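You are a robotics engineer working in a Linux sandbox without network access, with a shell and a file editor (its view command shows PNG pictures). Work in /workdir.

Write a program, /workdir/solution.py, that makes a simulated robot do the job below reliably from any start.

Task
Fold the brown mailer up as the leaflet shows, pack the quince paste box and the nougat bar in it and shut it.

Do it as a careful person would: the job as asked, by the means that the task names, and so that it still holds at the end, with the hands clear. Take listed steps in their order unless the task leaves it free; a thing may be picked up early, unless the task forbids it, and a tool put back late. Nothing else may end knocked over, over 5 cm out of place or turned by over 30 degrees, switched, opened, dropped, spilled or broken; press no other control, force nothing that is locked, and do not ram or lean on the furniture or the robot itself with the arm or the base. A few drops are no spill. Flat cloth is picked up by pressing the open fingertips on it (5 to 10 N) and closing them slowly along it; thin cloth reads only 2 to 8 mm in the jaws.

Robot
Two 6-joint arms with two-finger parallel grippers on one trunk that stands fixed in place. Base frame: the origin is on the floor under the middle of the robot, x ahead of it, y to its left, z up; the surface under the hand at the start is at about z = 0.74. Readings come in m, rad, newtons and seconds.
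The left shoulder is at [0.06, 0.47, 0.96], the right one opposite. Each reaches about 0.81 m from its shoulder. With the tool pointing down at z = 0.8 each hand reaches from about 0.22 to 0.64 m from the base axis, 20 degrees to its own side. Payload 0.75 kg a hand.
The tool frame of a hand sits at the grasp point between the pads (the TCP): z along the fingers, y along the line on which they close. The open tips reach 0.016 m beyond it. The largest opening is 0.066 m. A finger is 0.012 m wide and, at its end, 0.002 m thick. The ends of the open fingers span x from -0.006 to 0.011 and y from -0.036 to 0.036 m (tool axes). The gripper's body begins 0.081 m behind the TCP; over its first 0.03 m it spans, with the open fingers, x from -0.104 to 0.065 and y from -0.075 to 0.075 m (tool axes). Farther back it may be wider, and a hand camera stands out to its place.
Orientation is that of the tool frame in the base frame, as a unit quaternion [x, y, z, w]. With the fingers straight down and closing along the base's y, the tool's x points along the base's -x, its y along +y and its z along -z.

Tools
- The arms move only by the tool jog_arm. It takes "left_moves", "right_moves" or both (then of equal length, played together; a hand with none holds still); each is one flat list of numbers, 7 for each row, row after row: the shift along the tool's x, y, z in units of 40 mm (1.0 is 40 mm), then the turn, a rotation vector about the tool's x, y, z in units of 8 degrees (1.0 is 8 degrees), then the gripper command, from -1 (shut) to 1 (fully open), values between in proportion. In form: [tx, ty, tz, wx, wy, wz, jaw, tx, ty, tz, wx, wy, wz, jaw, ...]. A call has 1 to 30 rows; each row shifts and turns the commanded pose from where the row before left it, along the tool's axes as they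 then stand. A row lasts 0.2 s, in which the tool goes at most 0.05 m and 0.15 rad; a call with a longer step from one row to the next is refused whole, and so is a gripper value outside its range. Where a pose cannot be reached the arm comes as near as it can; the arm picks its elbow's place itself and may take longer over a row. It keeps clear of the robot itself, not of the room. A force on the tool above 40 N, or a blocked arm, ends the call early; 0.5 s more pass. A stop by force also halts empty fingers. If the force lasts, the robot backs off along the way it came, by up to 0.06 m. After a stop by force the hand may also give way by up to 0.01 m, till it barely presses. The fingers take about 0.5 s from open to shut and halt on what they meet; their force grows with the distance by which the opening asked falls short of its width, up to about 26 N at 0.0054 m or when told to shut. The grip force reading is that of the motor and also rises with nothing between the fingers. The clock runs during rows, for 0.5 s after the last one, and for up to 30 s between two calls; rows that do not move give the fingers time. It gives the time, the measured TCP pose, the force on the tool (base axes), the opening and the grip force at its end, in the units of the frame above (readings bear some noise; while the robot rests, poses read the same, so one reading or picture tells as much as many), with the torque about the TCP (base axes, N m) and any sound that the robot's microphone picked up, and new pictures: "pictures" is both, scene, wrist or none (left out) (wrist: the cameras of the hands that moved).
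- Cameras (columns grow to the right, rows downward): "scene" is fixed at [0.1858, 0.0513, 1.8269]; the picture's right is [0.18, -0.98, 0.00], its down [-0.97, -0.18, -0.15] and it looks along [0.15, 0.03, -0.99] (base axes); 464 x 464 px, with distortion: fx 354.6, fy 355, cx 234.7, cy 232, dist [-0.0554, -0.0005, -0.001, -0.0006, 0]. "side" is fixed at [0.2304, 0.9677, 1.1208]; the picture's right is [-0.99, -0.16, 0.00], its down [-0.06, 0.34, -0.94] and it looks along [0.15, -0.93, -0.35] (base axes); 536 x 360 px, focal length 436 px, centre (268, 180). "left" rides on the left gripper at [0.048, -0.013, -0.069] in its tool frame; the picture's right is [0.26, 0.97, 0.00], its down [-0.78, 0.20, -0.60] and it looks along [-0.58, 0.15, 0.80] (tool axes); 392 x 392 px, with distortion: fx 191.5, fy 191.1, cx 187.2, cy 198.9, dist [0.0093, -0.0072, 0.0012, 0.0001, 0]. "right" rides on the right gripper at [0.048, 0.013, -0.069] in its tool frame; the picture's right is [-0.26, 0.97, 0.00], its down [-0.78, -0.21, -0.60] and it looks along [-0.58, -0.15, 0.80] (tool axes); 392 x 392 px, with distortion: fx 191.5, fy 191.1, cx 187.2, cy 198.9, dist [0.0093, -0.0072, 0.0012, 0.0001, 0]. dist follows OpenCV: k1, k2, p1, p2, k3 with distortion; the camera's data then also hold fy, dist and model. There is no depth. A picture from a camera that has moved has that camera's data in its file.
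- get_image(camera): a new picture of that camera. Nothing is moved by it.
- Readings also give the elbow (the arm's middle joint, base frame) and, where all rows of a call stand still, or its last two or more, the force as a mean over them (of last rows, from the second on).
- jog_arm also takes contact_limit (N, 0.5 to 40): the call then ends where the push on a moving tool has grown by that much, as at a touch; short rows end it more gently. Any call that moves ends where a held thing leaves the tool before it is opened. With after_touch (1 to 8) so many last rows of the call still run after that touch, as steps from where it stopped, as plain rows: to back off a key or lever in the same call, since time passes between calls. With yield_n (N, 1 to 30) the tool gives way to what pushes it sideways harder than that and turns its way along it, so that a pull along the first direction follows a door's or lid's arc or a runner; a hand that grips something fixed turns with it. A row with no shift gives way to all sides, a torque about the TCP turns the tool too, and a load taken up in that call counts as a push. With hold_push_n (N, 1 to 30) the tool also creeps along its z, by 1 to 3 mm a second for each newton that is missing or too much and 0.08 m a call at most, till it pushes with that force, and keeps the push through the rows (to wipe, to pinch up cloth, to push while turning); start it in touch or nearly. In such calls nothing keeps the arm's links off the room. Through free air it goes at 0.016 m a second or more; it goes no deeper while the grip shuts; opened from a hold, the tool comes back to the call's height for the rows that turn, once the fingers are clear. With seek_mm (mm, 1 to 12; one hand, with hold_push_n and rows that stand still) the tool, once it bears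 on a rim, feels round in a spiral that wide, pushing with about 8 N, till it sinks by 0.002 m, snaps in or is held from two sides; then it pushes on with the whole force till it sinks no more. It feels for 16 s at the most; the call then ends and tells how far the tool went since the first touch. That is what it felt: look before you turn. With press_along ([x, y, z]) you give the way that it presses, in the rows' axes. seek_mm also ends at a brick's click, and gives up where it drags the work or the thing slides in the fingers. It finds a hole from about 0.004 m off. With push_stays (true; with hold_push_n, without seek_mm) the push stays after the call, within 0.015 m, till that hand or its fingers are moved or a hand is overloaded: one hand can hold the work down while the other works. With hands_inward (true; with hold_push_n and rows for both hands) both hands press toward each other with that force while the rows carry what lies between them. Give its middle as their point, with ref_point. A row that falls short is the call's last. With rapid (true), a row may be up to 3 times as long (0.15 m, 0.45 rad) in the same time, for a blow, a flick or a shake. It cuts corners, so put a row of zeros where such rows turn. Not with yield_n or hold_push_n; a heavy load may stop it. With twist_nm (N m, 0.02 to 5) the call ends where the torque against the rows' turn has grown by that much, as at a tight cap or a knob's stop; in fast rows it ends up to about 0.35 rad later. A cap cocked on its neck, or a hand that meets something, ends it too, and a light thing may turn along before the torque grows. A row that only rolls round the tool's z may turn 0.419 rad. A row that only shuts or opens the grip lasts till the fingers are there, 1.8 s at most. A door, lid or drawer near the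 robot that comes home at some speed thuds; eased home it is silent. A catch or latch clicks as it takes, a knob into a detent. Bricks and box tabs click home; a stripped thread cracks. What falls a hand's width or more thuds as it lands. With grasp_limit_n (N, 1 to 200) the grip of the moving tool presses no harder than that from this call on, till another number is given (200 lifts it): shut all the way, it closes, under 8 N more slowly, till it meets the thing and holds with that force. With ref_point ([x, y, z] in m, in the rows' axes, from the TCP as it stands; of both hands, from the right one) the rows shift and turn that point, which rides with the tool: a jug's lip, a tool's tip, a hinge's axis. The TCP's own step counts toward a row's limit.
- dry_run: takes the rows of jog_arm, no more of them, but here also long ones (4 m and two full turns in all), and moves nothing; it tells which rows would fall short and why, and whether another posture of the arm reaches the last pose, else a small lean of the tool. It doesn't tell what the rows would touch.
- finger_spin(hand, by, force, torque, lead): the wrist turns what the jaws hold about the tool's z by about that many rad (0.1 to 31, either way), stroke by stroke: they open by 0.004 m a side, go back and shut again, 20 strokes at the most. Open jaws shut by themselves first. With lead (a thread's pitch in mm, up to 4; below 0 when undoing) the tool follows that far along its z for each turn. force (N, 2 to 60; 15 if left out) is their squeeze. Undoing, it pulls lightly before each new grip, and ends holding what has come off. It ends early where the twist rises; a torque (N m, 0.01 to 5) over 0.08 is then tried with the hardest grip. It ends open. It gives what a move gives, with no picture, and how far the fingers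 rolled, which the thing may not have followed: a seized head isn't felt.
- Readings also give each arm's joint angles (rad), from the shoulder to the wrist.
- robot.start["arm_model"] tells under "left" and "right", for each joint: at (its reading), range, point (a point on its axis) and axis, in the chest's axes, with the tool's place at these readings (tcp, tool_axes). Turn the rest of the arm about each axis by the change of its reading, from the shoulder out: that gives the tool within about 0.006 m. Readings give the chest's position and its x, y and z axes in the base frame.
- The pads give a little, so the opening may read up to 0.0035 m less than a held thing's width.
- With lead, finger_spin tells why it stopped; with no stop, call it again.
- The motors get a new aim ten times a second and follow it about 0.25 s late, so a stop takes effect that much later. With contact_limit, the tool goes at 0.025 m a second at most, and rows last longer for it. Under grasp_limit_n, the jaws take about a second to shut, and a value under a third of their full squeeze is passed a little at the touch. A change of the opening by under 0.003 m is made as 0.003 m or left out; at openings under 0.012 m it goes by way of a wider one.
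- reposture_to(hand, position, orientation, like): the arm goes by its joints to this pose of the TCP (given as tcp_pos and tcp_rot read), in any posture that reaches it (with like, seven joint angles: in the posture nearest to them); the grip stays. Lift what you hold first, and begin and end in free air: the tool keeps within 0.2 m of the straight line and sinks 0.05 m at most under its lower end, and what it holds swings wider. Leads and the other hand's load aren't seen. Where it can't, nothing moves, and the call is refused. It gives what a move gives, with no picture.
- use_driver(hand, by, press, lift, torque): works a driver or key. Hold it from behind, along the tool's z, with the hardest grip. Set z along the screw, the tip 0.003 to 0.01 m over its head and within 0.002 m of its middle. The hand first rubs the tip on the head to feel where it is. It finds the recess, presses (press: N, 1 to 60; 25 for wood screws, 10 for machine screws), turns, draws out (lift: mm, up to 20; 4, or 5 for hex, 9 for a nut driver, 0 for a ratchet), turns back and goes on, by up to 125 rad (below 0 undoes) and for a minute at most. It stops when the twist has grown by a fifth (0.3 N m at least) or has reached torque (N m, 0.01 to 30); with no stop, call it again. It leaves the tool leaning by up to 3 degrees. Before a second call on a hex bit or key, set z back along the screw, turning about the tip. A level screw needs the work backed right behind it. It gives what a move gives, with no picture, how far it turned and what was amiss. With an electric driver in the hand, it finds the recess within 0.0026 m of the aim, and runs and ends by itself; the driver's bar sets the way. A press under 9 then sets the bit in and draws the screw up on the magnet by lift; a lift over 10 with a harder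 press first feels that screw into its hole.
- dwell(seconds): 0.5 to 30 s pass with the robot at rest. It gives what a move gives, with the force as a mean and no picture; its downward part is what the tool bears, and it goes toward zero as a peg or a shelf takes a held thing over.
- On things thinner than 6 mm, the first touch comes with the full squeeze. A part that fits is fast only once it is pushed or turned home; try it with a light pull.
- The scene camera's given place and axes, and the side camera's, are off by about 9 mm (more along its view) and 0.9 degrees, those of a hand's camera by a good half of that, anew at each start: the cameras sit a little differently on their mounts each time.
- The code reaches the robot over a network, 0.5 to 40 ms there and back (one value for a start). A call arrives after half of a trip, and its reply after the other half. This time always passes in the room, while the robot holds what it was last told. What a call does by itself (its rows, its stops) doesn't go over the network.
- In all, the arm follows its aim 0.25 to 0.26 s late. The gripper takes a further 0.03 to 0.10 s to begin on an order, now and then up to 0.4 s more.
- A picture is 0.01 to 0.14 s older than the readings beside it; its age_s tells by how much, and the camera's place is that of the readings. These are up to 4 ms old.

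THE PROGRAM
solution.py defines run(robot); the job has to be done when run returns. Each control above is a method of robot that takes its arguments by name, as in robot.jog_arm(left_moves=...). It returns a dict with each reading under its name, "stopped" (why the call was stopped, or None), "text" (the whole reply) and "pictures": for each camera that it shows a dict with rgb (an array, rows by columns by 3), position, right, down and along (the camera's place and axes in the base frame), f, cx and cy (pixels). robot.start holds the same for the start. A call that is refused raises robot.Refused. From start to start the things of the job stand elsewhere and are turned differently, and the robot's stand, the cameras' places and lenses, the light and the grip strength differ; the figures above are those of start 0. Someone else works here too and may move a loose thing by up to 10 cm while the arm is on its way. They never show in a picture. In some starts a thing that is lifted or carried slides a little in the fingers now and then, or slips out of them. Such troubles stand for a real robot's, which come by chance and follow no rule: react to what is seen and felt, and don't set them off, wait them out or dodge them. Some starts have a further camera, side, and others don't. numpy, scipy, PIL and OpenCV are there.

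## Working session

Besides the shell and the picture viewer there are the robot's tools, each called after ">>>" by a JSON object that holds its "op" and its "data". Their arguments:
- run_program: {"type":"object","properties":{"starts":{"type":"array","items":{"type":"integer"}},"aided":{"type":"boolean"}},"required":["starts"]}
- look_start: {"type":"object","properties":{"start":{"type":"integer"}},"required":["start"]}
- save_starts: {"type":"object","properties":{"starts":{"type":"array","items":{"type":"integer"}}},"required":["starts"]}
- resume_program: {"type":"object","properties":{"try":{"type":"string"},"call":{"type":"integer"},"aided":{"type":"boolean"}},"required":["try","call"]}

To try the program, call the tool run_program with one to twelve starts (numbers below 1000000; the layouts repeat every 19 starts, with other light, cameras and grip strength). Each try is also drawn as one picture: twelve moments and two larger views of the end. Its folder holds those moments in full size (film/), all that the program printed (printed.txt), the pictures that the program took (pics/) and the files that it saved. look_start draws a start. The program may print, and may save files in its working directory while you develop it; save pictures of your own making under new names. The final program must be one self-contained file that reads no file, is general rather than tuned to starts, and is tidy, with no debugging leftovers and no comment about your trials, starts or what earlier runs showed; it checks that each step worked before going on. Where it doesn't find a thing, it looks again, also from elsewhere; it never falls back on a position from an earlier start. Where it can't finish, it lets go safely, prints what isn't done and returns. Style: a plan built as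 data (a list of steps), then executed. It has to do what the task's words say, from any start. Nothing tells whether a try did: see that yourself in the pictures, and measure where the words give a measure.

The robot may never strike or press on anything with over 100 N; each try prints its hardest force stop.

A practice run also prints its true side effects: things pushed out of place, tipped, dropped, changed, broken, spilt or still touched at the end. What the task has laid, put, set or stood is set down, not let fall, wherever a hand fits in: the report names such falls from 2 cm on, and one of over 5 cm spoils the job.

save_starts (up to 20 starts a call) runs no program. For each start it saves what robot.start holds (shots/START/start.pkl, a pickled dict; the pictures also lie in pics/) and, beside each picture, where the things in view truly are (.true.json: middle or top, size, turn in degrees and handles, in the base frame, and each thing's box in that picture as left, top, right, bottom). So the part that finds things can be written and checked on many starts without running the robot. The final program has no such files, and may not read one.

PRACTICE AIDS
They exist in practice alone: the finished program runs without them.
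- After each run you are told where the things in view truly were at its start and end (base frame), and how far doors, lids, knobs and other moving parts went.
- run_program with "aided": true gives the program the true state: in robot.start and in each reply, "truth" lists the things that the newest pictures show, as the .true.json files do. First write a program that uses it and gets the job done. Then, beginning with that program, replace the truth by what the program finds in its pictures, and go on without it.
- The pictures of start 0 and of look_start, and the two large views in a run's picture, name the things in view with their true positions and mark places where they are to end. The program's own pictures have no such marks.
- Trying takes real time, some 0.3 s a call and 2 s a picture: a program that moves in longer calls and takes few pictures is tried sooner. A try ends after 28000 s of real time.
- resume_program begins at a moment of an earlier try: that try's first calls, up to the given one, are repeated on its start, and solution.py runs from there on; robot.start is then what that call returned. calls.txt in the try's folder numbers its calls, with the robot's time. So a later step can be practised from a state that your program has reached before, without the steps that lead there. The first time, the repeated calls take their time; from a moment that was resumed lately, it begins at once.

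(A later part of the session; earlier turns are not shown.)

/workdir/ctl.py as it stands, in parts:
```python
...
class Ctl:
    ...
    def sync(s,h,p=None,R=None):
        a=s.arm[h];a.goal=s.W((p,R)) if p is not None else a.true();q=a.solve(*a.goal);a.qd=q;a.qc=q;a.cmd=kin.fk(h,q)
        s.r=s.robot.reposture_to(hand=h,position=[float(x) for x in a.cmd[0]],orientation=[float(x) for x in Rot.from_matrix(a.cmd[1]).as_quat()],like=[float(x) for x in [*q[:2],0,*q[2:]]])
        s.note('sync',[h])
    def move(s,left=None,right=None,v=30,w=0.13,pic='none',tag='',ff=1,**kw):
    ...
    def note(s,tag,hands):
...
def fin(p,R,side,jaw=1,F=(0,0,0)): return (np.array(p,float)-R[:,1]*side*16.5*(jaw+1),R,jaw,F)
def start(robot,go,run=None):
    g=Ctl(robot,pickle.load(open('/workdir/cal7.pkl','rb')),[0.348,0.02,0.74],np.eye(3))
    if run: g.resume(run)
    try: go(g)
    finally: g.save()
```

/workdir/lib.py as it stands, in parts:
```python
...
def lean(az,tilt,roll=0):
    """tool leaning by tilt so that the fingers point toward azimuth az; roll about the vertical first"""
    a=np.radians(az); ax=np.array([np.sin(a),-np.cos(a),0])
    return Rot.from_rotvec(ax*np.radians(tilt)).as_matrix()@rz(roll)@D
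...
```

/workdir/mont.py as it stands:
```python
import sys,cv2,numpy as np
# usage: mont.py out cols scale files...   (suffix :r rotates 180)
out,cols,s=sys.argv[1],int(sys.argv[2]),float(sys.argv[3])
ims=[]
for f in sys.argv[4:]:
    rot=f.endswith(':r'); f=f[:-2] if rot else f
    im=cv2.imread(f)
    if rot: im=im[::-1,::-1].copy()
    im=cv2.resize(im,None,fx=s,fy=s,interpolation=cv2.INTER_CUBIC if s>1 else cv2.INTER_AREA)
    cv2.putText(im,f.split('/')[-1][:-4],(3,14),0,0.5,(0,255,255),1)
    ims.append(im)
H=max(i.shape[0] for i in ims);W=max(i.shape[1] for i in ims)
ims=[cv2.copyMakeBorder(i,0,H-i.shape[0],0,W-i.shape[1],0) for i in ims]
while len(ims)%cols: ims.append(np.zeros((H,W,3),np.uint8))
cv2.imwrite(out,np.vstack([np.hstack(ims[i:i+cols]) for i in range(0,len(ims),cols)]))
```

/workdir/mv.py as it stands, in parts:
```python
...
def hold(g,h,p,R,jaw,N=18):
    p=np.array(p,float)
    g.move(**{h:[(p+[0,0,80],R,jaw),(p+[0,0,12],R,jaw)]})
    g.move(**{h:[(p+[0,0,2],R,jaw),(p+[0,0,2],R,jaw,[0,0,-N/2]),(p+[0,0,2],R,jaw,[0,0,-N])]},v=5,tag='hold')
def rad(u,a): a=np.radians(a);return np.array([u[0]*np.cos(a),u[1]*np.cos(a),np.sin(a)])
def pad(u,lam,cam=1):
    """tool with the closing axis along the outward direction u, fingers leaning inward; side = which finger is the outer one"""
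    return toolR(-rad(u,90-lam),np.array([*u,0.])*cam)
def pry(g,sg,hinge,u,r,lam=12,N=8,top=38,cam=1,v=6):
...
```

>>> {"op": "run_program", "data": {"starts": [7], "aided": true}}

```text
start 7: the program ran to its end; ended at 52 s after 31 calls; force stops 0; side effects: gift box is still touched; picture: runs/015_start7/film.png
truly, at the start (base frame, m): brown mailer middle [0.348, 0.02, 0.741], turned -90.0 degrees; quince paste box middle [0.379, -0.353, 0.749], turned -91.0 degrees; brown mailer inside top [0.352, 0.02, 0.743], turned -90.0 degrees; nougat bar middle [0.384, 0.422, 0.749], turned 41.0 degrees; brown mailer left inner wall middle [0.348, 0.214, 0.741], turned to 0.0 degrees (shut 90.0, open 0.0); brown mailer left wall top middle [0.348, 0.18, 0.741], turned to 0.0 degrees (shut 90.0, open 0.0); brown mailer left back ear middle [0.435, 0.135, 0.741], turned to 0.0 degrees (shut 90.0, open 0.0); brown mailer left outer wall middle [0.348, 0.145, 0.741], turned to -0.0 degrees (shut 90.0, open 0.0); brown mailer left lid wing middle [0.523, 0.125, 0.741], turned to 0.0 degrees (shut 90.0, open 0.0); brown mailer left front ear middle [0.261, 0.135, 0.741], turned to -0.0 degrees (shut 90.0, open 0.0); brown mailer back wall middle [0.436, 0.02, 0.741], turned to -0.0 degrees (shut 90.0, open 0.0); brown mailer right front ear middle [0.261, -0.095, 0.741], turned to -0.0 degrees (shut 90.0, open 0.0); brown mailer right outer wall middle [0.348, -0.105, 0.741], turned to -0.0 degrees (shut 90.0, open 0.0); brown mailer lid middle [0.522, 0.02, 0.741], turned to -0.0 degrees (shut 90.0, open 0.0); brown mailer right wall top middle [0.348, -0.14, 0.741], turned to 0.0 degrees (shut 90.0, open 0.0); brown mailer front wall middle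 [0.26, 0.02, 0.741], turned to 0.0 degrees (shut 90.0, open 0.0)
truly, at the end (base frame, m): brown mailer middle [0.344, 0.021, 0.741], turned -88.0 degrees; quince paste box middle [0.379, -0.353, 0.749], turned -91.0 degrees; brown mailer inside top [0.348, 0.021, 0.743], turned -88.0 degrees; nougat bar middle [0.384, 0.422, 0.749], turned 41.0 degrees; brown mailer right outer wall middle [0.349, -0.104, 0.742], turned to 0.0 degrees (shut 90.0, open 0.0); brown mailer back wall middle [0.426, 0.024, 0.761], turned to 37.6 degrees (shut 90.0, open 0.0); brown mailer left lid wing middle [0.496, 0.131, 0.805], turned to 15.0 degrees (shut 90.0, open 0.0); brown mailer right back ear middle [0.429, -0.091, 0.76], turned to 0.0 degrees (shut 90.0, open 0.0); brown mailer front wall middle [0.257, 0.018, 0.742], turned to 0.0 degrees (shut 90.0, open 0.0); brown mailer left back ear middle [0.42, 0.139, 0.76], turned to 0.0 degrees (shut 90.0, open 0.0); brown mailer right wall top middle [0.35, -0.139, 0.742], turned to -0.0 degrees (shut 90.0, open 0.0); brown mailer right front ear middle [0.262, -0.097, 0.742], turned to 0.0 degrees (shut 90.0, open 0.0); brown mailer right inner wall middle [0.352, -0.173, 0.742], turned to -0.0 degrees (shut 90.0, open 0.0); brown mailer left wall top middle [0.338, 0.181, 0.742], turned to -0.4 degrees (shut 90.0, open 0.0); brown mailer left inner wall middle [0.337, 0.215, 0.742], turned to -0.5 degrees (shut 90.0, open 0.0); brown mailer left outer wall middle [0.34, 0.146, 0.742], turned to 0.5 degrees (shut 90.0, open 0.0)
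truly, parts that move: brown mailer left inner wall turns from 90 (shut) to 0 (open) degrees: 0 at the start, -0.5 to 0 on the way, -0.5 at the end; brown mailer left wall top turns from 90 (shut) to 0 (open) degrees: 0 at the start, -0.5 to 0 on the way, -0.4 at the end; brown mailer left back ear turns from 90 (shut) to 0 (open) degrees: 0 at the start, 0 to 0 on the way, 0 at the end; brown mailer left outer wall turns from 90 (shut) to 0 (open) degrees: -0 at the start, -0 to 0.5 on the way, 0.5 at the end; brown mailer left lid wing turns from 90 (shut) to 0 (open) degrees: 0 at the start, -0.1 to 47.7 on the way, 15 at the end; brown mailer left front ear turns from 90 (shut) to 0 (open) degrees: -0 at the start, -0 to -0 on the way, 0 at the end; brown mailer back wall turns from 90 (shut) to 0 (open) degrees: -0 at the start, -0 to 88.9 on the way, 37.6 at the end; brown mailer right front ear turns from 90 (shut) to 0 (open) degrees: -0 at the start, -0 to -0 on the way, 0 at the end
```

```bash
cd /workdir; R=$(ls -d runs/* | tail -n 1); cat $R/out.txt; python mont.py v/a.png 2 1 $(ls $R/pics/*_side.png | tail -n 4)
```

```text
2 sync R[-3, -152, 133] e[-2.8, -1.8, -17.4] F[3, 6, -1] | M0 
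3 sync L[144, 202, 144] e[-5.7, 2.3, -6.4] F[-6, 4, -1] | M0 
5  R[5, -45, 12] e[-0.1, -0.1, -0.4] F[1, 2, 2] | M0 
6 hold R[4, -46, 3] e[-0.8, -0.9, 0.8] F[4, 6, 25] | M0 
9  L[-1, 199, 22] e[-1.2, -0.6, -0.5] F[0, 0, 2] | M0 
11 in L[2, 190, 9] e[1.9, 0.5, 0.2] F[-5, 8, 7] | M0 
13 press L[2, 190, 9] e[2.1, 0.4, 0.2] F[-5, 8, 6] | M0 
17 lift L[0, 162, 83] e[0.3, -3.7, 1.1] F[1, 0, -4] | M0 
18 off L[-1, 204, 97] e[-0.8, -0.3, -0.1] F[5, -4, -2] | M0 
21  L[179, 113, 20] e[0.9, 0.6, -1.2] F[2, -2, 3] | M0 
23 in L[179, 102, 7] e[1.2, 0.0, -0.2] F[-3, 8, 6] | M0 
25 press L[179, 101, 7] e[1.2, -0.8, -0.3] F[-10, 12, 4] | M[1, 0, 0] y0 t0 
27 lift L[172, 79, 41] e[-5.7, -10.6, 0.9] F[-7, 3, 0] | M[1, -1, 0] y-1 t0 LLW=4
28 off L[179, 116, 56] e[1.2, -0.7, 0.3] F[9, -6, -2] | M[1, -1, 0] y-1 t0 LLW=4
30  L[180, 121, 27] e[0.1, 0.5, -1.0] F[-6, 2, 2] | M[1, -1, 0] y-1 t0 LLW=4
32 under L[183, 101, 23] e[2.7, 3.6, -0.8] F[-7, 5, 4] | M[1, -1, 0] y-1 t0 LLW=8
34 up L[182, 87, 48] e[1.9, 4.0, -2.2] F[-1, 3, -4] | M[2, -1, 0] y-1 t0 BW=4 LLW=32
36 slide L[181, 87, 17] e[1.2, 2.1, -2.4] F[-7, 4, 3] | M[2, -1, 0] y-1 t0 BW=2 L=2 LLW=33
38 pinch L[180, 89, 13] e[0.1, -2.9, 0.4] F[2, -3, 1] | M[0, -1, 0] y0 t0 L=1 LLW=47
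width 0.0018 32.7
   M[0, -1, 0] y0 t0 L=1 LLW=47
39 b10 l-10 w48 L[177, 91, 21] e[-1.8, -0.6, -3.1] F[9, -6, -8] | M[-1, 0, 0] y0 t0 BW=6 L=-4 LLW=48
width 0.0018
40 b30 l-25 w45 L[169, 95, 41] e[-1.1, 2.0, -8.4] F[11, -5, -9] | M[-2, 0, 0] y1 t0 BW=16 L=-5 LLW=46
width 0.0021
42 b60 l-40 w35 L[145, 98, 80] e[3.3, 3.9, -5.4] F[11, -4, -8] | M[-3, 1, 0] y2 t0 BW=40 L=-10 LLW=36
width 0.0028
   M[-3, 1, 0] y2 t0 BW=40 L=-10 LLW=36
45 b90 l-55 w20 L[112, 100, 106] e[8.9, 4.4, 2.9] F[9, -1, 3] | M[-4, 1, 0] y2 t0 BW=61 L=-8 LLW=19
width 0.0049
47 b118 l-73 w0 L[85, 101, 113] e[15.3, 4.0, 12.9] F[4, -4, 10] | M[-4, 1, 0] y2 t0 BW=87 L=-31
width 0.0038
   M[-4, 1, 0] y2 t0 BW=89 L=-34
48 b100 l-60 w0 L[100, 102, 103] e[7.9, 4.7, 0.9] F[-1, 3, 3] | M[-4, 1, 0] y2 t0 BW=83 L=-40
width 0.0021
49 b88 l-45 w0 L[108, 101, 103] e[5.1, 4.5, -2.6] F[-4, 3, 0] | M[-4, 1, 0] y2 t0 BW=75 L=-30
width 0.0018
52 open L[102, 160, 107] e[-0.9, 0.4, 0.8] F[5, -1, -5] | M[-4, 1, 0] y2 t0 BW=38 LLW=15
   M[-4, 1, 0] y2 t0 BW=38 LLW=15
```

View /workdir/v/a.png

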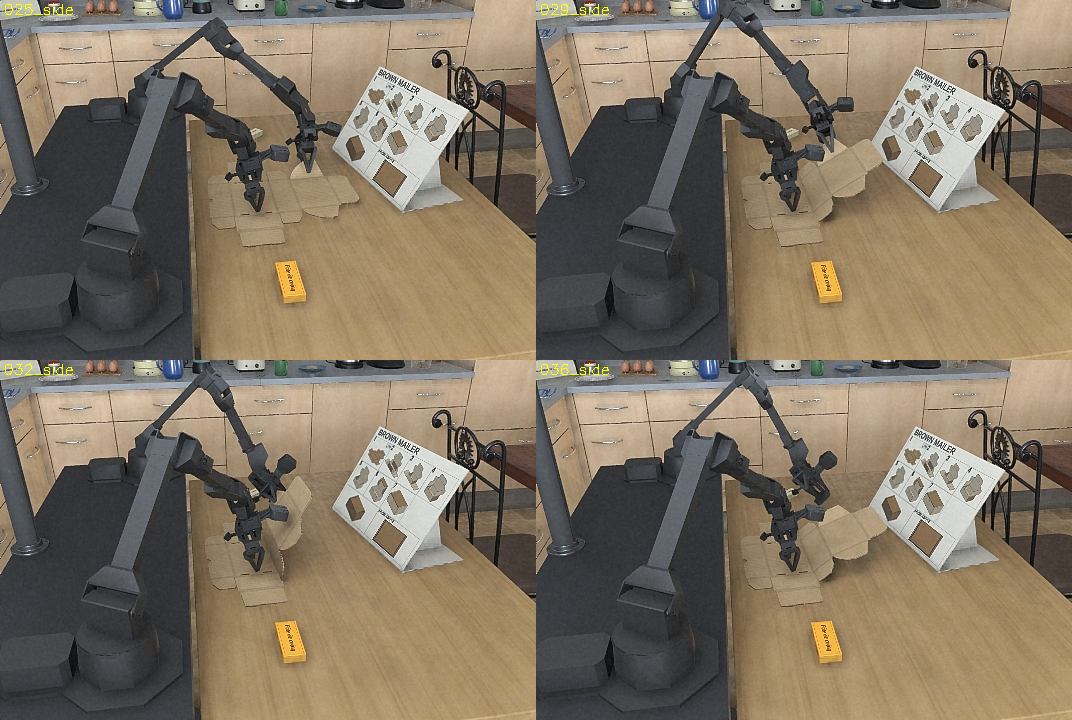

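```bash
cd /workdir
cat > solution.py <<'E'
import sys; sys.path.insert(0,'/workdir')
from mv import *
def run(robot): start(robot,go)
def go(g):
    H=lean(0,12,0)
    g.sync('right',[0,-150,150],H);g.sync('left',[80,200,150],D)
    hold(g,'right',[5,-85,0],H,1,20)
    for x,seq in((82,((60,0),(90,0),(90,0),(90,20),(120,0),(150,0),(175,0),(175,20))),(-82,((90,20),(90,0),(175,0)))):
        pry(g,1,(x,90),(0,1),50.3,12,8,38)
        u=(0,1);o=np.array([x,90,1.5]);A=pad(u,30);f=lambda p,jaw=1,F=(0,0,0):fin(p,A,1,jaw,F)
        g.move(left=[f([x,155,25]),f([x,150,6])],v=15)
        g.move(left=[f([x,145,1]),f([x,133,1])],v=5,tag='under')
        tip=lambda a:o+rad(u,a)*50-rad(u,60)*9-rad(u,a+90)*1.5
        g.move(left=[f(tip(a)) for a in(20,30,40,50,60)],v=6,tag='up')
        g.move(left=[f(tip(60)+[0,30,-10]),([x,175,25],A,1),([x,175,25],pad(u,20),-1)],v=10,tag='free',pic='wrist')
        rest=20
        for top,wait in seq:
            B=lambda a:pad(u,np.interp(a,[60,100],[20,0]))
            P=lambda a:(o+rad(u,a)*40-rad(u,a+90)*np.interp(a,[20,110],[9,2]),B(a),-1)
            w=[P(a) for a in np.arange(max(rest-15,15),top+1,5)]
            g.move(left=[(w[0][0]+[0,25,0],*w[0][1:])]+w,v=8,tag=f'push{top}',pic='wrist')
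            if wait: g.r=g.robot.dwell(seconds=wait);g.note('held',[])
            g.move(left=w[::-1]+[(w[0][0]+[0,25,0],*w[0][1:])],v=12,tag='free',pic='wrist');rest=(top-12)/2
        g.r=g.robot.dwell(seconds=10);g.note('dwell',[])
        g.move(left=[([x,190,100],D,1)])
E
```

```text
(no output)
```

>>> {"op": "run_program", "data": {"starts": [7], "aided": true}}

```text
start 7: the program ran to its end; ended at 241 s after 53 calls; force stops 0; side effects: gift box is still touched; gift box right side is still touched; picture: runs/016_start7/film.png
truly, at the start (base frame, m): brown mailer middle [0.348, 0.02, 0.741], turned -90.0 degrees; quince paste box middle [0.379, -0.353, 0.749], turned -91.0 degrees; brown mailer inside top [0.352, 0.02, 0.743], turned -90.0 degrees; nougat bar middle [0.384, 0.422, 0.749], turned 41.0 degrees; brown mailer left inner wall middle [0.348, 0.214, 0.741], turned to 0.0 degrees (shut 90.0, open 0.0); brown mailer left wall top middle [0.348, 0.18, 0.741], turned to 0.0 degrees (shut 90.0, open 0.0); brown mailer left back ear middle [0.435, 0.135, 0.741], turned to 0.0 degrees (shut 90.0, open 0.0); brown mailer left outer wall middle [0.348, 0.145, 0.741], turned to -0.0 degrees (shut 90.0, open 0.0); brown mailer left lid wing middle [0.523, 0.125, 0.741], turned to 0.0 degrees (shut 90.0, open 0.0); brown mailer left front ear middle [0.261, 0.135, 0.741], turned to -0.0 degrees (shut 90.0, open 0.0); brown mailer back wall middle [0.436, 0.02, 0.741], turned to -0.0 degrees (shut 90.0, open 0.0); brown mailer right front ear middle [0.261, -0.095, 0.741], turned to -0.0 degrees (shut 90.0, open 0.0); brown mailer right outer wall middle [0.348, -0.105, 0.741], turned to -0.0 degrees (shut 90.0, open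 0.0); brown mailer lid middle [0.522, 0.02, 0.741], turned to -0.0 degrees (shut 90.0, open 0.0); brown mailer right wall top middle [0.348, -0.14, 0.741], turned to 0.0 degrees (shut 90.0, open 0.0); brown mailer front wall middle [0.26, 0.02, 0.741], turned to 0.0 degrees (shut 90.0, open 0.0)
truly, at the end (base frame, m): brown mailer middle [0.35, 0.019, 0.741], turned -91.0 degrees; quince paste box middle [0.379, -0.353, 0.749], turned -91.0 degrees; brown mailer inside top [0.354, 0.019, 0.743], turned -91.0 degrees; nougat bar middle [0.384, 0.422, 0.749], turned 41.0 degrees; brown mailer right outer wall middle [0.348, -0.106, 0.741], turned to -0.0 degrees (shut 90.0, open 0.0); brown mailer right wall top middle [0.348, -0.141, 0.741], turned to 0.5 degrees (shut 90.0, open 0.0); brown mailer right back ear middle [0.435, -0.097, 0.742], turned to 0.1 degrees (shut 90.0, open 0.0); brown mailer right front ear middle [0.262, -0.096, 0.742], turned to 0.1 degrees (shut 90.0, open 0.0); brown mailer right inner wall middle [0.348, -0.175, 0.742], turned to -0.0 degrees (shut 90.0, open 0.0); brown mailer back wall middle [0.438, 0.018, 0.741], turned to 0.0 degrees (shut 90.0, open 0.0); brown mailer front wall middle [0.262, 0.019, 0.742], turned to 0.0 degrees (shut 90.0, open 0.0); brown mailer left front ear middle [0.264, 0.109, 0.767], turned to 89.9 degrees (shut 90.0, open 0.0); brown mailer left inner wall middle [0.351, 0.213, 0.741], turned to 0.0 degrees (shut 90.0, open 0.0); brown mailer left wall top middle [0.351, 0.179, 0.741], turned to -0.0 degrees (shut 90.0, open 0.0); brown mailer left outer wall middle [0.351, 0.144, 0.741], turned to -0.0 degrees (shut 90.0, open 0.0); brown mailer right lid wing middle [0.523, -0.088, 0.742], turned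 to 0.0 degrees (shut 90.0, open 0.0)
truly, parts that move: brown mailer left inner wall turns from 90 (shut) to 0 (open) degrees: 0 at the start, 0 to 0 on the way, 0 at the end; brown mailer left wall top turns from 90 (shut) to 0 (open) degrees: 0 at the start, 0 to 0 on the way, -0 at the end; brown mailer left back ear turns from 90 (shut) to 0 (open) degrees: 0 at the start, 0 to 172 on the way, 103.6 at the end; brown mailer left outer wall turns from 90 (shut) to 0 (open) degrees: -0 at the start, -0 to -0 on the way, -0 at the end; brown mailer left lid wing turns from 90 (shut) to 0 (open) degrees: 0 at the start, 0 to 0 on the way, -0 at the end; brown mailer left front ear turns from 90 (shut) to 0 (open) degrees: -0 at the start, -0 to 172 on the way, 89.9 at the end; brown mailer back wall turns from 90 (shut) to 0 (open) degrees: -0 at the start, -0 to -0 on the way, 0 at the end; brown mailer right front ear turns from 90 (shut) to 0 (open) degrees: -0 at the start, -0 to 0.1 on the way, 0.1 at the end
```

```bash
cd /workdir; R=$(ls -d runs/* | tail -n 1); cat $R/out.txt
```

```text
2 sync R[-3, -152, 133] e[-2.8, -1.8, -17.4] F[3, 6, -1] | M0 
3 sync L[79, 200, 149] e[-1.0, 0.1, -0.7] F[2, -1, 2] | M0 
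5  R[4, -85, 11] e[-0.8, 0.2, -0.8] F[1, 2, 2] | M0 
6 hold R[4, -86, 3] e[-1.4, -0.6, 1.0] F[0, 3, 28] | M0 
8  L[81, 118, 21] e[-1.0, 0.2, -0.3] F[2, -1, 2] | M0 
10 in L[83, 108, 6] e[0.5, 0.5, -0.4] F[-5, 11, 4] | M0 
12 press L[83, 108, 6] e[0.7, 0.3, -0.6] F[-6, 13, 8] | M0 
14 lift L[83, 96, 40] e[1.3, -0.5, 2.2] F[-2, 7, -1] | M0 LBE=39
15 off L[81, 123, 53] e[-0.7, 0.4, 0.3] F[6, -4, -3] | M0 LBE=14
17  L[84, 120, 24] e[2.5, -1.3, 1.1] F[-2, 2, 3] | M0 LBE=14
18 under L[83, 104, 17] e[1.4, 0.0, -0.1] F[-5, 4, 3] | M0 LBE=14
21 up L[83, 84, 53] e[0.6, 0.8, 0.5] F[-2, 1, -5] | M0 LBE=58
25 free L[82, 175, 25] e[0.3, -0.1, 0.4] F[-2, 1, -2] | M0 LBE=26
29 push60 L[83, 116, 33] e[0.5, 1.1, 0.2] F[0, 2, -5] | M[1, 0, 1] y0 t0 LBE=60
32 free L[83, 155, 3] e[1.3, -0.8, 0.2] F[6, -4, -4] | M[1, -1, 0] y0 t0 LBE=21
36 push90 L[84, 94, 42] e[1.7, 0.5, 0.7] F[-5, 6, 2] | M[2, -1, 0] y-1 t0 LBE=88
41 free L[83, 155, 4] e[0.8, -0.8, 0.4] F[6, -3, -3] | M[2, -1, 0] y-1 t0 LBE=32
45 push90 L[83, 95, 41] e[1.4, 1.1, -0.1] F[-6, 6, 2] | M[2, -1, 0] y-1 t0 LBE=86
49 free L[82, 153, 9] e[-0.2, -1.6, -0.5] F[6, -3, -4] | M[2, -1, 0] y-1 t0 LBE=34
53 push90 L[83, 95, 41] e[0.9, 1.1, -0.5] F[-6, 6, 1] | M[2, -1, 0] y-1 t0 LBE=86
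74 held | M[2, -1, 0] y-1 t0 LBE=89
78 free L[81, 153, 9] e[-1.2, -1.6, -0.7] F[6, -3, -3] | M[2, -1, 0] y-1 t0 LBE=51
83 push120 L[82, 73, 37] e[-0.4, 0.2, -0.9] F[-6, 7, 1] | M[2, -1, 0] y-1 t0 LBE=114
88 free L[80, 153, 9] e[-1.9, -1.9, -1.1] F[7, -3, -3] | M[2, -1, 0] y-1 t0 LBE=59
94 push150 L[81, 56, 23] e[-0.6, -0.3, -1.1] F[-7, 7, 1] | M[2, -1, 0] y-1 t0 LBE=147
100 free L[81, 149, 20] e[-1.5, -1.6, -0.9] F[6, -4, -2] | M[2, -1, 0] y-1 t0 LBE=75
107 push175 L[82, 49, 7] e[-0.3, -1.3, -0.6] F[-6, 8, 4] | M[2, -1, 0] y-1 t0 LBE=172
113 free L[81, 142, 29] e[-1.1, -1.8, -1.5] F[5, -5, -3] | M[2, -1, 0] y-1 t0 LBE=90
119 push175 L[82, 49, 8] e[-0.2, -1.4, -1.3] F[-5, 6, 3] | M[2, -1, 0] y-1 t0 LBE=170
139 held | M[2, -1, 0] y-1 t0 LBE=172
145 free L[81, 134, 35] e[-0.9, -2.0, -1.0] F[6, -3, -2] | M[2, -1, 0] y-1 t0 LBE=104
156 dwell | M[2, -1, 0] y-1 t0 LBE=104
157  L[81, 187, 100] e[-1.2, -2.6, 0.1] F[-1, 1, -4] | M[2, -1, 0] y-1 t0 LBE=104
159  L[-85, 116, 19] e[-3.1, -2.3, -2.0] F[0, -1, 2] | M[2, -1, 0] y-1 t0 
162 in L[-82, 108, 6] e[-0.5, 0.1, -0.7] F[-5, 19, 15] | M[2, -1, 0] y-1 t0 LBE=104
164 press L[-82, 107, 6] e[-0.5, -0.1, -0.8] F[-5, 22, 16] | M[2, -1, 0] y-1 t0 LBE=104
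165 lift L[-83, 100, 34] e[-1.3, 2.6, -3.8] F[-3, 14, 2] | M[2, -1, 0] y-1 t0 LFE=32
166 off L[-84, 121, 50] e[-2.2, -1.6, -2.6] F[2, -5, -3] | M[2, -1, 0] y-1 t0 LFE=10
168  L[-83, 120, 19] e[-0.7, -1.5, -3.2] F[-2, 4, 3] | M[2, -1, 0] y-1 t0 LFE=10
170 under L[-80, 106, 17] e[2.5, 1.8, -1.0] F[-3, 7, 4] | M[2, -1, 0] y-1 t0 LBE=104 LFE=10
172 up L[-84, 82, 50] e[-1.6, -1.5, -3.0] F[1, 1, -5] | M[2, -1, 0] y-1 t0 LFE=58
175 free L[-83, 172, 24] e[-1.2, -2.7, -1.4] F[1, 0, -3] | M[2, -1, 0] y-1 t0 LFE=26
180 push90 L[-84, 93, 38] e[-1.8, -0.9, -3.3] F[-2, 6, 1] | M[1, -1, 0] y-1 t0 LFE=91
201 held | M[2, -1, 0] y-1 t0 LFE=94
205 free L[-83, 154, 0] e[-1.5, -2.0, -3.0] F[4, -4, -3] | M[2, -1, 0] y-1 t0 LFE=55
210 push90 L[-83, 93, 38] e[-1.1, -1.4, -3.3] F[-3, 5, 2] | M[2, -1, 0] y-1 t0 LFE=91
214 free L[-84, 153, 8] e[-2.0, -2.0, -1.9] F[3, -4, -4] | M[2, -1, 0] y-1 t0 LFE=55
222 push175 L[-83, 48, 7] e[-0.7, -2.1, -1.0] F[-2, 7, 3] | M[2, -1, 0] y-1 t0 LBE=104 LFE=172
230 free L[-84, 152, 7] e[-2.0, -2.6, -2.7] F[3, -4, -3] | M[2, -1, 0] y-1 t0 LFE=90
240 dwell | M[2, -1, 0] y-1 t0 LFE=90
241  L[-84, 187, 97] e[-1.8, -2.7, -2.5] F[-1, 1, -3] | M[2, -1, 0] y-1 t0 LFE=90
```

```bash
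cd /workdir
cat > solution.py <<'E'
import sys; sys.path.insert(0,'/workdir')
from mv import *
def run(robot): start(robot,go)
def go(g):
    H=lean(0,12,0)
    g.sync('right',[0,-150,150],H);g.sync('left',[80,200,150],D)
    hold(g,'right',[5,-85,0],H,1,20)
    for x,seq in((82,((125,0),(125,5),(125,10),(125,20),(125,60),(125,120))),(-82,((150,0),(150,5),(150,10),(150,30)))):
        pry(g,1,(x,90),(0,1),50.3,12,8,38)
        u=(0,1);o=np.array([x,90,1.5]);A=pad(u,30);f=lambda p,jaw=1,F=(0,0,0):fin(p,A,1,jaw,F)
        g.move(left=[f([x,155,25]),f([x,150,6])],v=15)
        g.move(left=[f([x,145,1]),f([x,133,1])],v=5,tag='under')
        tip=lambda a:o+rad(u,a)*50-rad(u,60)*9-rad(u,a+90)*1.5
        g.move(left=[f(tip(a)) for a in(20,30,40,50,60,80)],v=6,tag='up')
        g.move(left=[f(tip(80)+[0,50,-5]),([x,165,25],A,1),([x,165,25],pad(u,20),-1)],v=10,tag='free',pic='wrist')
        for top,wait in seq:
            B=lambda a:pad(u,np.interp(a,[60,100],[20,0]))
            P=lambda a:(o+rad(u,a)*40-rad(u,a+90)*np.interp(a,[20,110],[9,2]),B(a),-1)
            w=[P(a) for a in np.arange(35,top+1,5)]
            g.move(left=[(w[0][0]+[0,25,0],*w[0][1:])]+w[::2]+w[-1:],v=12,tag=f'push{top}',pic='wrist')
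            for k in range(0,wait,30): g.r=g.robot.dwell(seconds=min(wait,30))
            if wait: g.note(f'held{wait}',[])
            g.move(left=w[::-3]+[(w[0][0]+[0,25,0],*w[0][1:])],v=20,tag='free',pic='wrist')
        g.r=g.robot.dwell(seconds=30);g.note('dwell',[])
        g.move(left=[([x,190,100],D,1)])
E
```

```text
(no output)
```

>>> {"op": "run_program", "data": {"starts": [7], "aided": true}}

```text
start 7: the program ran to its end; ended at 439 s after 58 calls; force stops 0; side effects: gift box is still touched; gift box right side is still touched; picture: runs/017_start7/film.png
truly, at the start (base frame, m): brown mailer middle [0.348, 0.02, 0.741], turned -90.0 degrees; quince paste box middle [0.379, -0.353, 0.749], turned -91.0 degrees; brown mailer inside top [0.352, 0.02, 0.743], turned -90.0 degrees; nougat bar middle [0.384, 0.422, 0.749], turned 41.0 degrees; brown mailer left inner wall middle [0.348, 0.214, 0.741], turned to 0.0 degrees (shut 90.0, open 0.0); brown mailer left wall top middle [0.348, 0.18, 0.741], turned to 0.0 degrees (shut 90.0, open 0.0); brown mailer left back ear middle [0.435, 0.135, 0.741], turned to 0.0 degrees (shut 90.0, open 0.0); brown mailer left outer wall middle [0.348, 0.145, 0.741], turned to -0.0 degrees (shut 90.0, open 0.0); brown mailer left lid wing middle [0.523, 0.125, 0.741], turned to 0.0 degrees (shut 90.0, open 0.0); brown mailer left front ear middle [0.261, 0.135, 0.741], turned to -0.0 degrees (shut 90.0, open 0.0); brown mailer back wall middle [0.436, 0.02, 0.741], turned to -0.0 degrees (shut 90.0, open 0.0); brown mailer right front ear middle [0.261, -0.095, 0.741], turned to -0.0 degrees (shut 90.0, open 0.0); brown mailer right outer wall middle [0.348, -0.105, 0.741],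 turned to -0.0 degrees (shut 90.0, open 0.0); brown mailer lid middle [0.522, 0.02, 0.741], turned to -0.0 degrees (shut 90.0, open 0.0); brown mailer right wall top middle [0.348, -0.14, 0.741], turned to 0.0 degrees (shut 90.0, open 0.0); brown mailer front wall middle [0.26, 0.02, 0.741], turned to 0.0 degrees (shut 90.0, open 0.0)
truly, at the end (base frame, m): brown mailer middle [0.348, 0.019, 0.741], turned -90.0 degrees; quince paste box middle [0.379, -0.353, 0.749], turned -91.0 degrees; brown mailer inside top [0.352, 0.019, 0.743], turned -90.0 degrees; nougat bar middle [0.384, 0.422, 0.749], turned 41.0 degrees; brown mailer right outer wall middle [0.348, -0.106, 0.741], turned to -0.0 degrees (shut 90.0, open 0.0); brown mailer right wall top middle [0.348, -0.141, 0.741], turned to 0.5 degrees (shut 90.0, open 0.0); brown mailer right back ear middle [0.435, -0.096, 0.742], turned to 0.1 degrees (shut 90.0, open 0.0); brown mailer right front ear middle [0.261, -0.096, 0.742], turned to 0.1 degrees (shut 90.0, open 0.0); brown mailer right inner wall middle [0.348, -0.175, 0.742], turned to -0.1 degrees (shut 90.0, open 0.0); brown mailer back wall middle [0.437, 0.019, 0.741], turned to 0.0 degrees (shut 90.0, open 0.0); brown mailer front wall middle [0.261, 0.019, 0.742], turned to 0.0 degrees (shut 90.0, open 0.0); brown mailer left front ear middle [0.262, 0.109, 0.767], turned to 89.6 degrees (shut 90.0, open 0.0); brown mailer left inner wall middle [0.349, 0.213, 0.741], turned to 0.0 degrees (shut 90.0, open 0.0); brown mailer left wall top middle [0.349, 0.179, 0.741], turned to -0.0 degrees (shut 90.0, open 0.0); brown mailer left outer wall middle [0.349, 0.144, 0.741], turned to -0.0 degrees (shut 90.0, open 0.0); brown mailer right lid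 wing middle [0.523, -0.087, 0.742], turned to 0.0 degrees (shut 90.0, open 0.0)
truly, parts that move: brown mailer left inner wall turns from 90 (shut) to 0 (open) degrees: 0 at the start, 0 to 0 on the way, 0 at the end; brown mailer left wall top turns from 90 (shut) to 0 (open) degrees: 0 at the start, 0 to 0 on the way, -0 at the end; brown mailer left back ear turns from 90 (shut) to 0 (open) degrees: 0 at the start, 0 to 127.4 on the way, 75.4 at the end; brown mailer left outer wall turns from 90 (shut) to 0 (open) degrees: -0 at the start, -0 to -0 on the way, -0 at the end; brown mailer left lid wing turns from 90 (shut) to 0 (open) degrees: 0 at the start, 0 to 0 on the way, -0 at the end; brown mailer left front ear turns from 90 (shut) to 0 (open) degrees: -0 at the start, -0 to 149.8 on the way, 89.6 at the end; brown mailer back wall turns from 90 (shut) to 0 (open) degrees: -0 at the start, -0 to -0 on the way, 0 at the end; brown mailer right front ear turns from 90 (shut) to 0 (open) degrees: -0 at the start, -0 to 0.1 on the way, 0.1 at the end
```

```bash
cd /workdir; R=$(ls -d runs/* | tail -n 1); sed 's/ L\[.*|//; s/M\[.*t0//' $R/out.txt
```

```text
2 sync R[-3, -152, 132] e[-3.2, -1.9, -17.7] F[3, 6, -1] | M0 
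3 sync M0 
4  R[3, -84, 11] e[-1.5, 0.9, -0.9] F[1, 2, 2] | M0 
6 hold R[3, -85, 3] e[-1.7, 0.3, 1.0] F[0, 4, 29] | M0 
8  M0 
10 in M0 
12 press M0 
14 lift M0 LBE=38
15 off M0 LBE=13
17  M0 LBE=13
18 under M0 LBE=13
22 up M0 LBE=78
25 free M0 LBE=37
28 push125  LBE=121
31 free  LBE=61
34 push125  LBE=120
40 held5 |  LBE=121
43 free  LBE=70
46 push125  LBE=122
57 held10 |  LBE=123
60 free  LBE=73
63 push125  LBE=123
83 held20 |  LBE=125
86 free  LBE=74
90 push125  LBE=123
151 held60 |  LBE=127
153 free  LBE=75
157 push125  LBE=122
279 held120 |  LBE=127
282 free  LBE=76
312 dwell |  LBE=76
314   LBE=76
316   LBE=76
318 in  LBE=76
320 press  LBE=76
322 lift  LBE=76 LFE=35
323 off  LFE=12
325   LBE=76 LFE=12
327 under  LBE=76 LFE=12
330 up  LFE=80
333 free  LFE=38
337 push150  LBE=76 LFE=147
340 free  LFE=75
344 push150  LBE=76 LFE=147
349 held5 |  LBE=76 LFE=148
352 free  LFE=87
356 push150  LBE=76 LFE=147
366 held10 |  LBE=76 LFE=149
370 free  LFE=89
373 push150  LBE=76 LFE=146
404 held30 |  LBE=75 LFE=150
407 free  LFE=90
438 dwell |  LFE=90
439   LFE=90
```

```bash
cd /workdir; ls; ls runs
```

```text
S.npy
__pycache__
cal7.pkl
cal9.pkl
ctl.py
deck.py
errm.py
errm2.py
errm3.py
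fits.pkl
flat.py
fr.py
fr2.py
fr3.py
geo.py
kin.py
lib.py
mkcal.py
mont.py
mv.py
pics
refine.py
runs
shots
solution.py
start0
t1.py
up.py
v
vis.py
002_start0
003_start0
004_start7
005_start7
005_start9
006_start7
007_start7
008_start7
009_start7
010_start7
011_start7
012_start7
013_start7
014_start12
014_start7
015_start7
016_start7
017_start7
```

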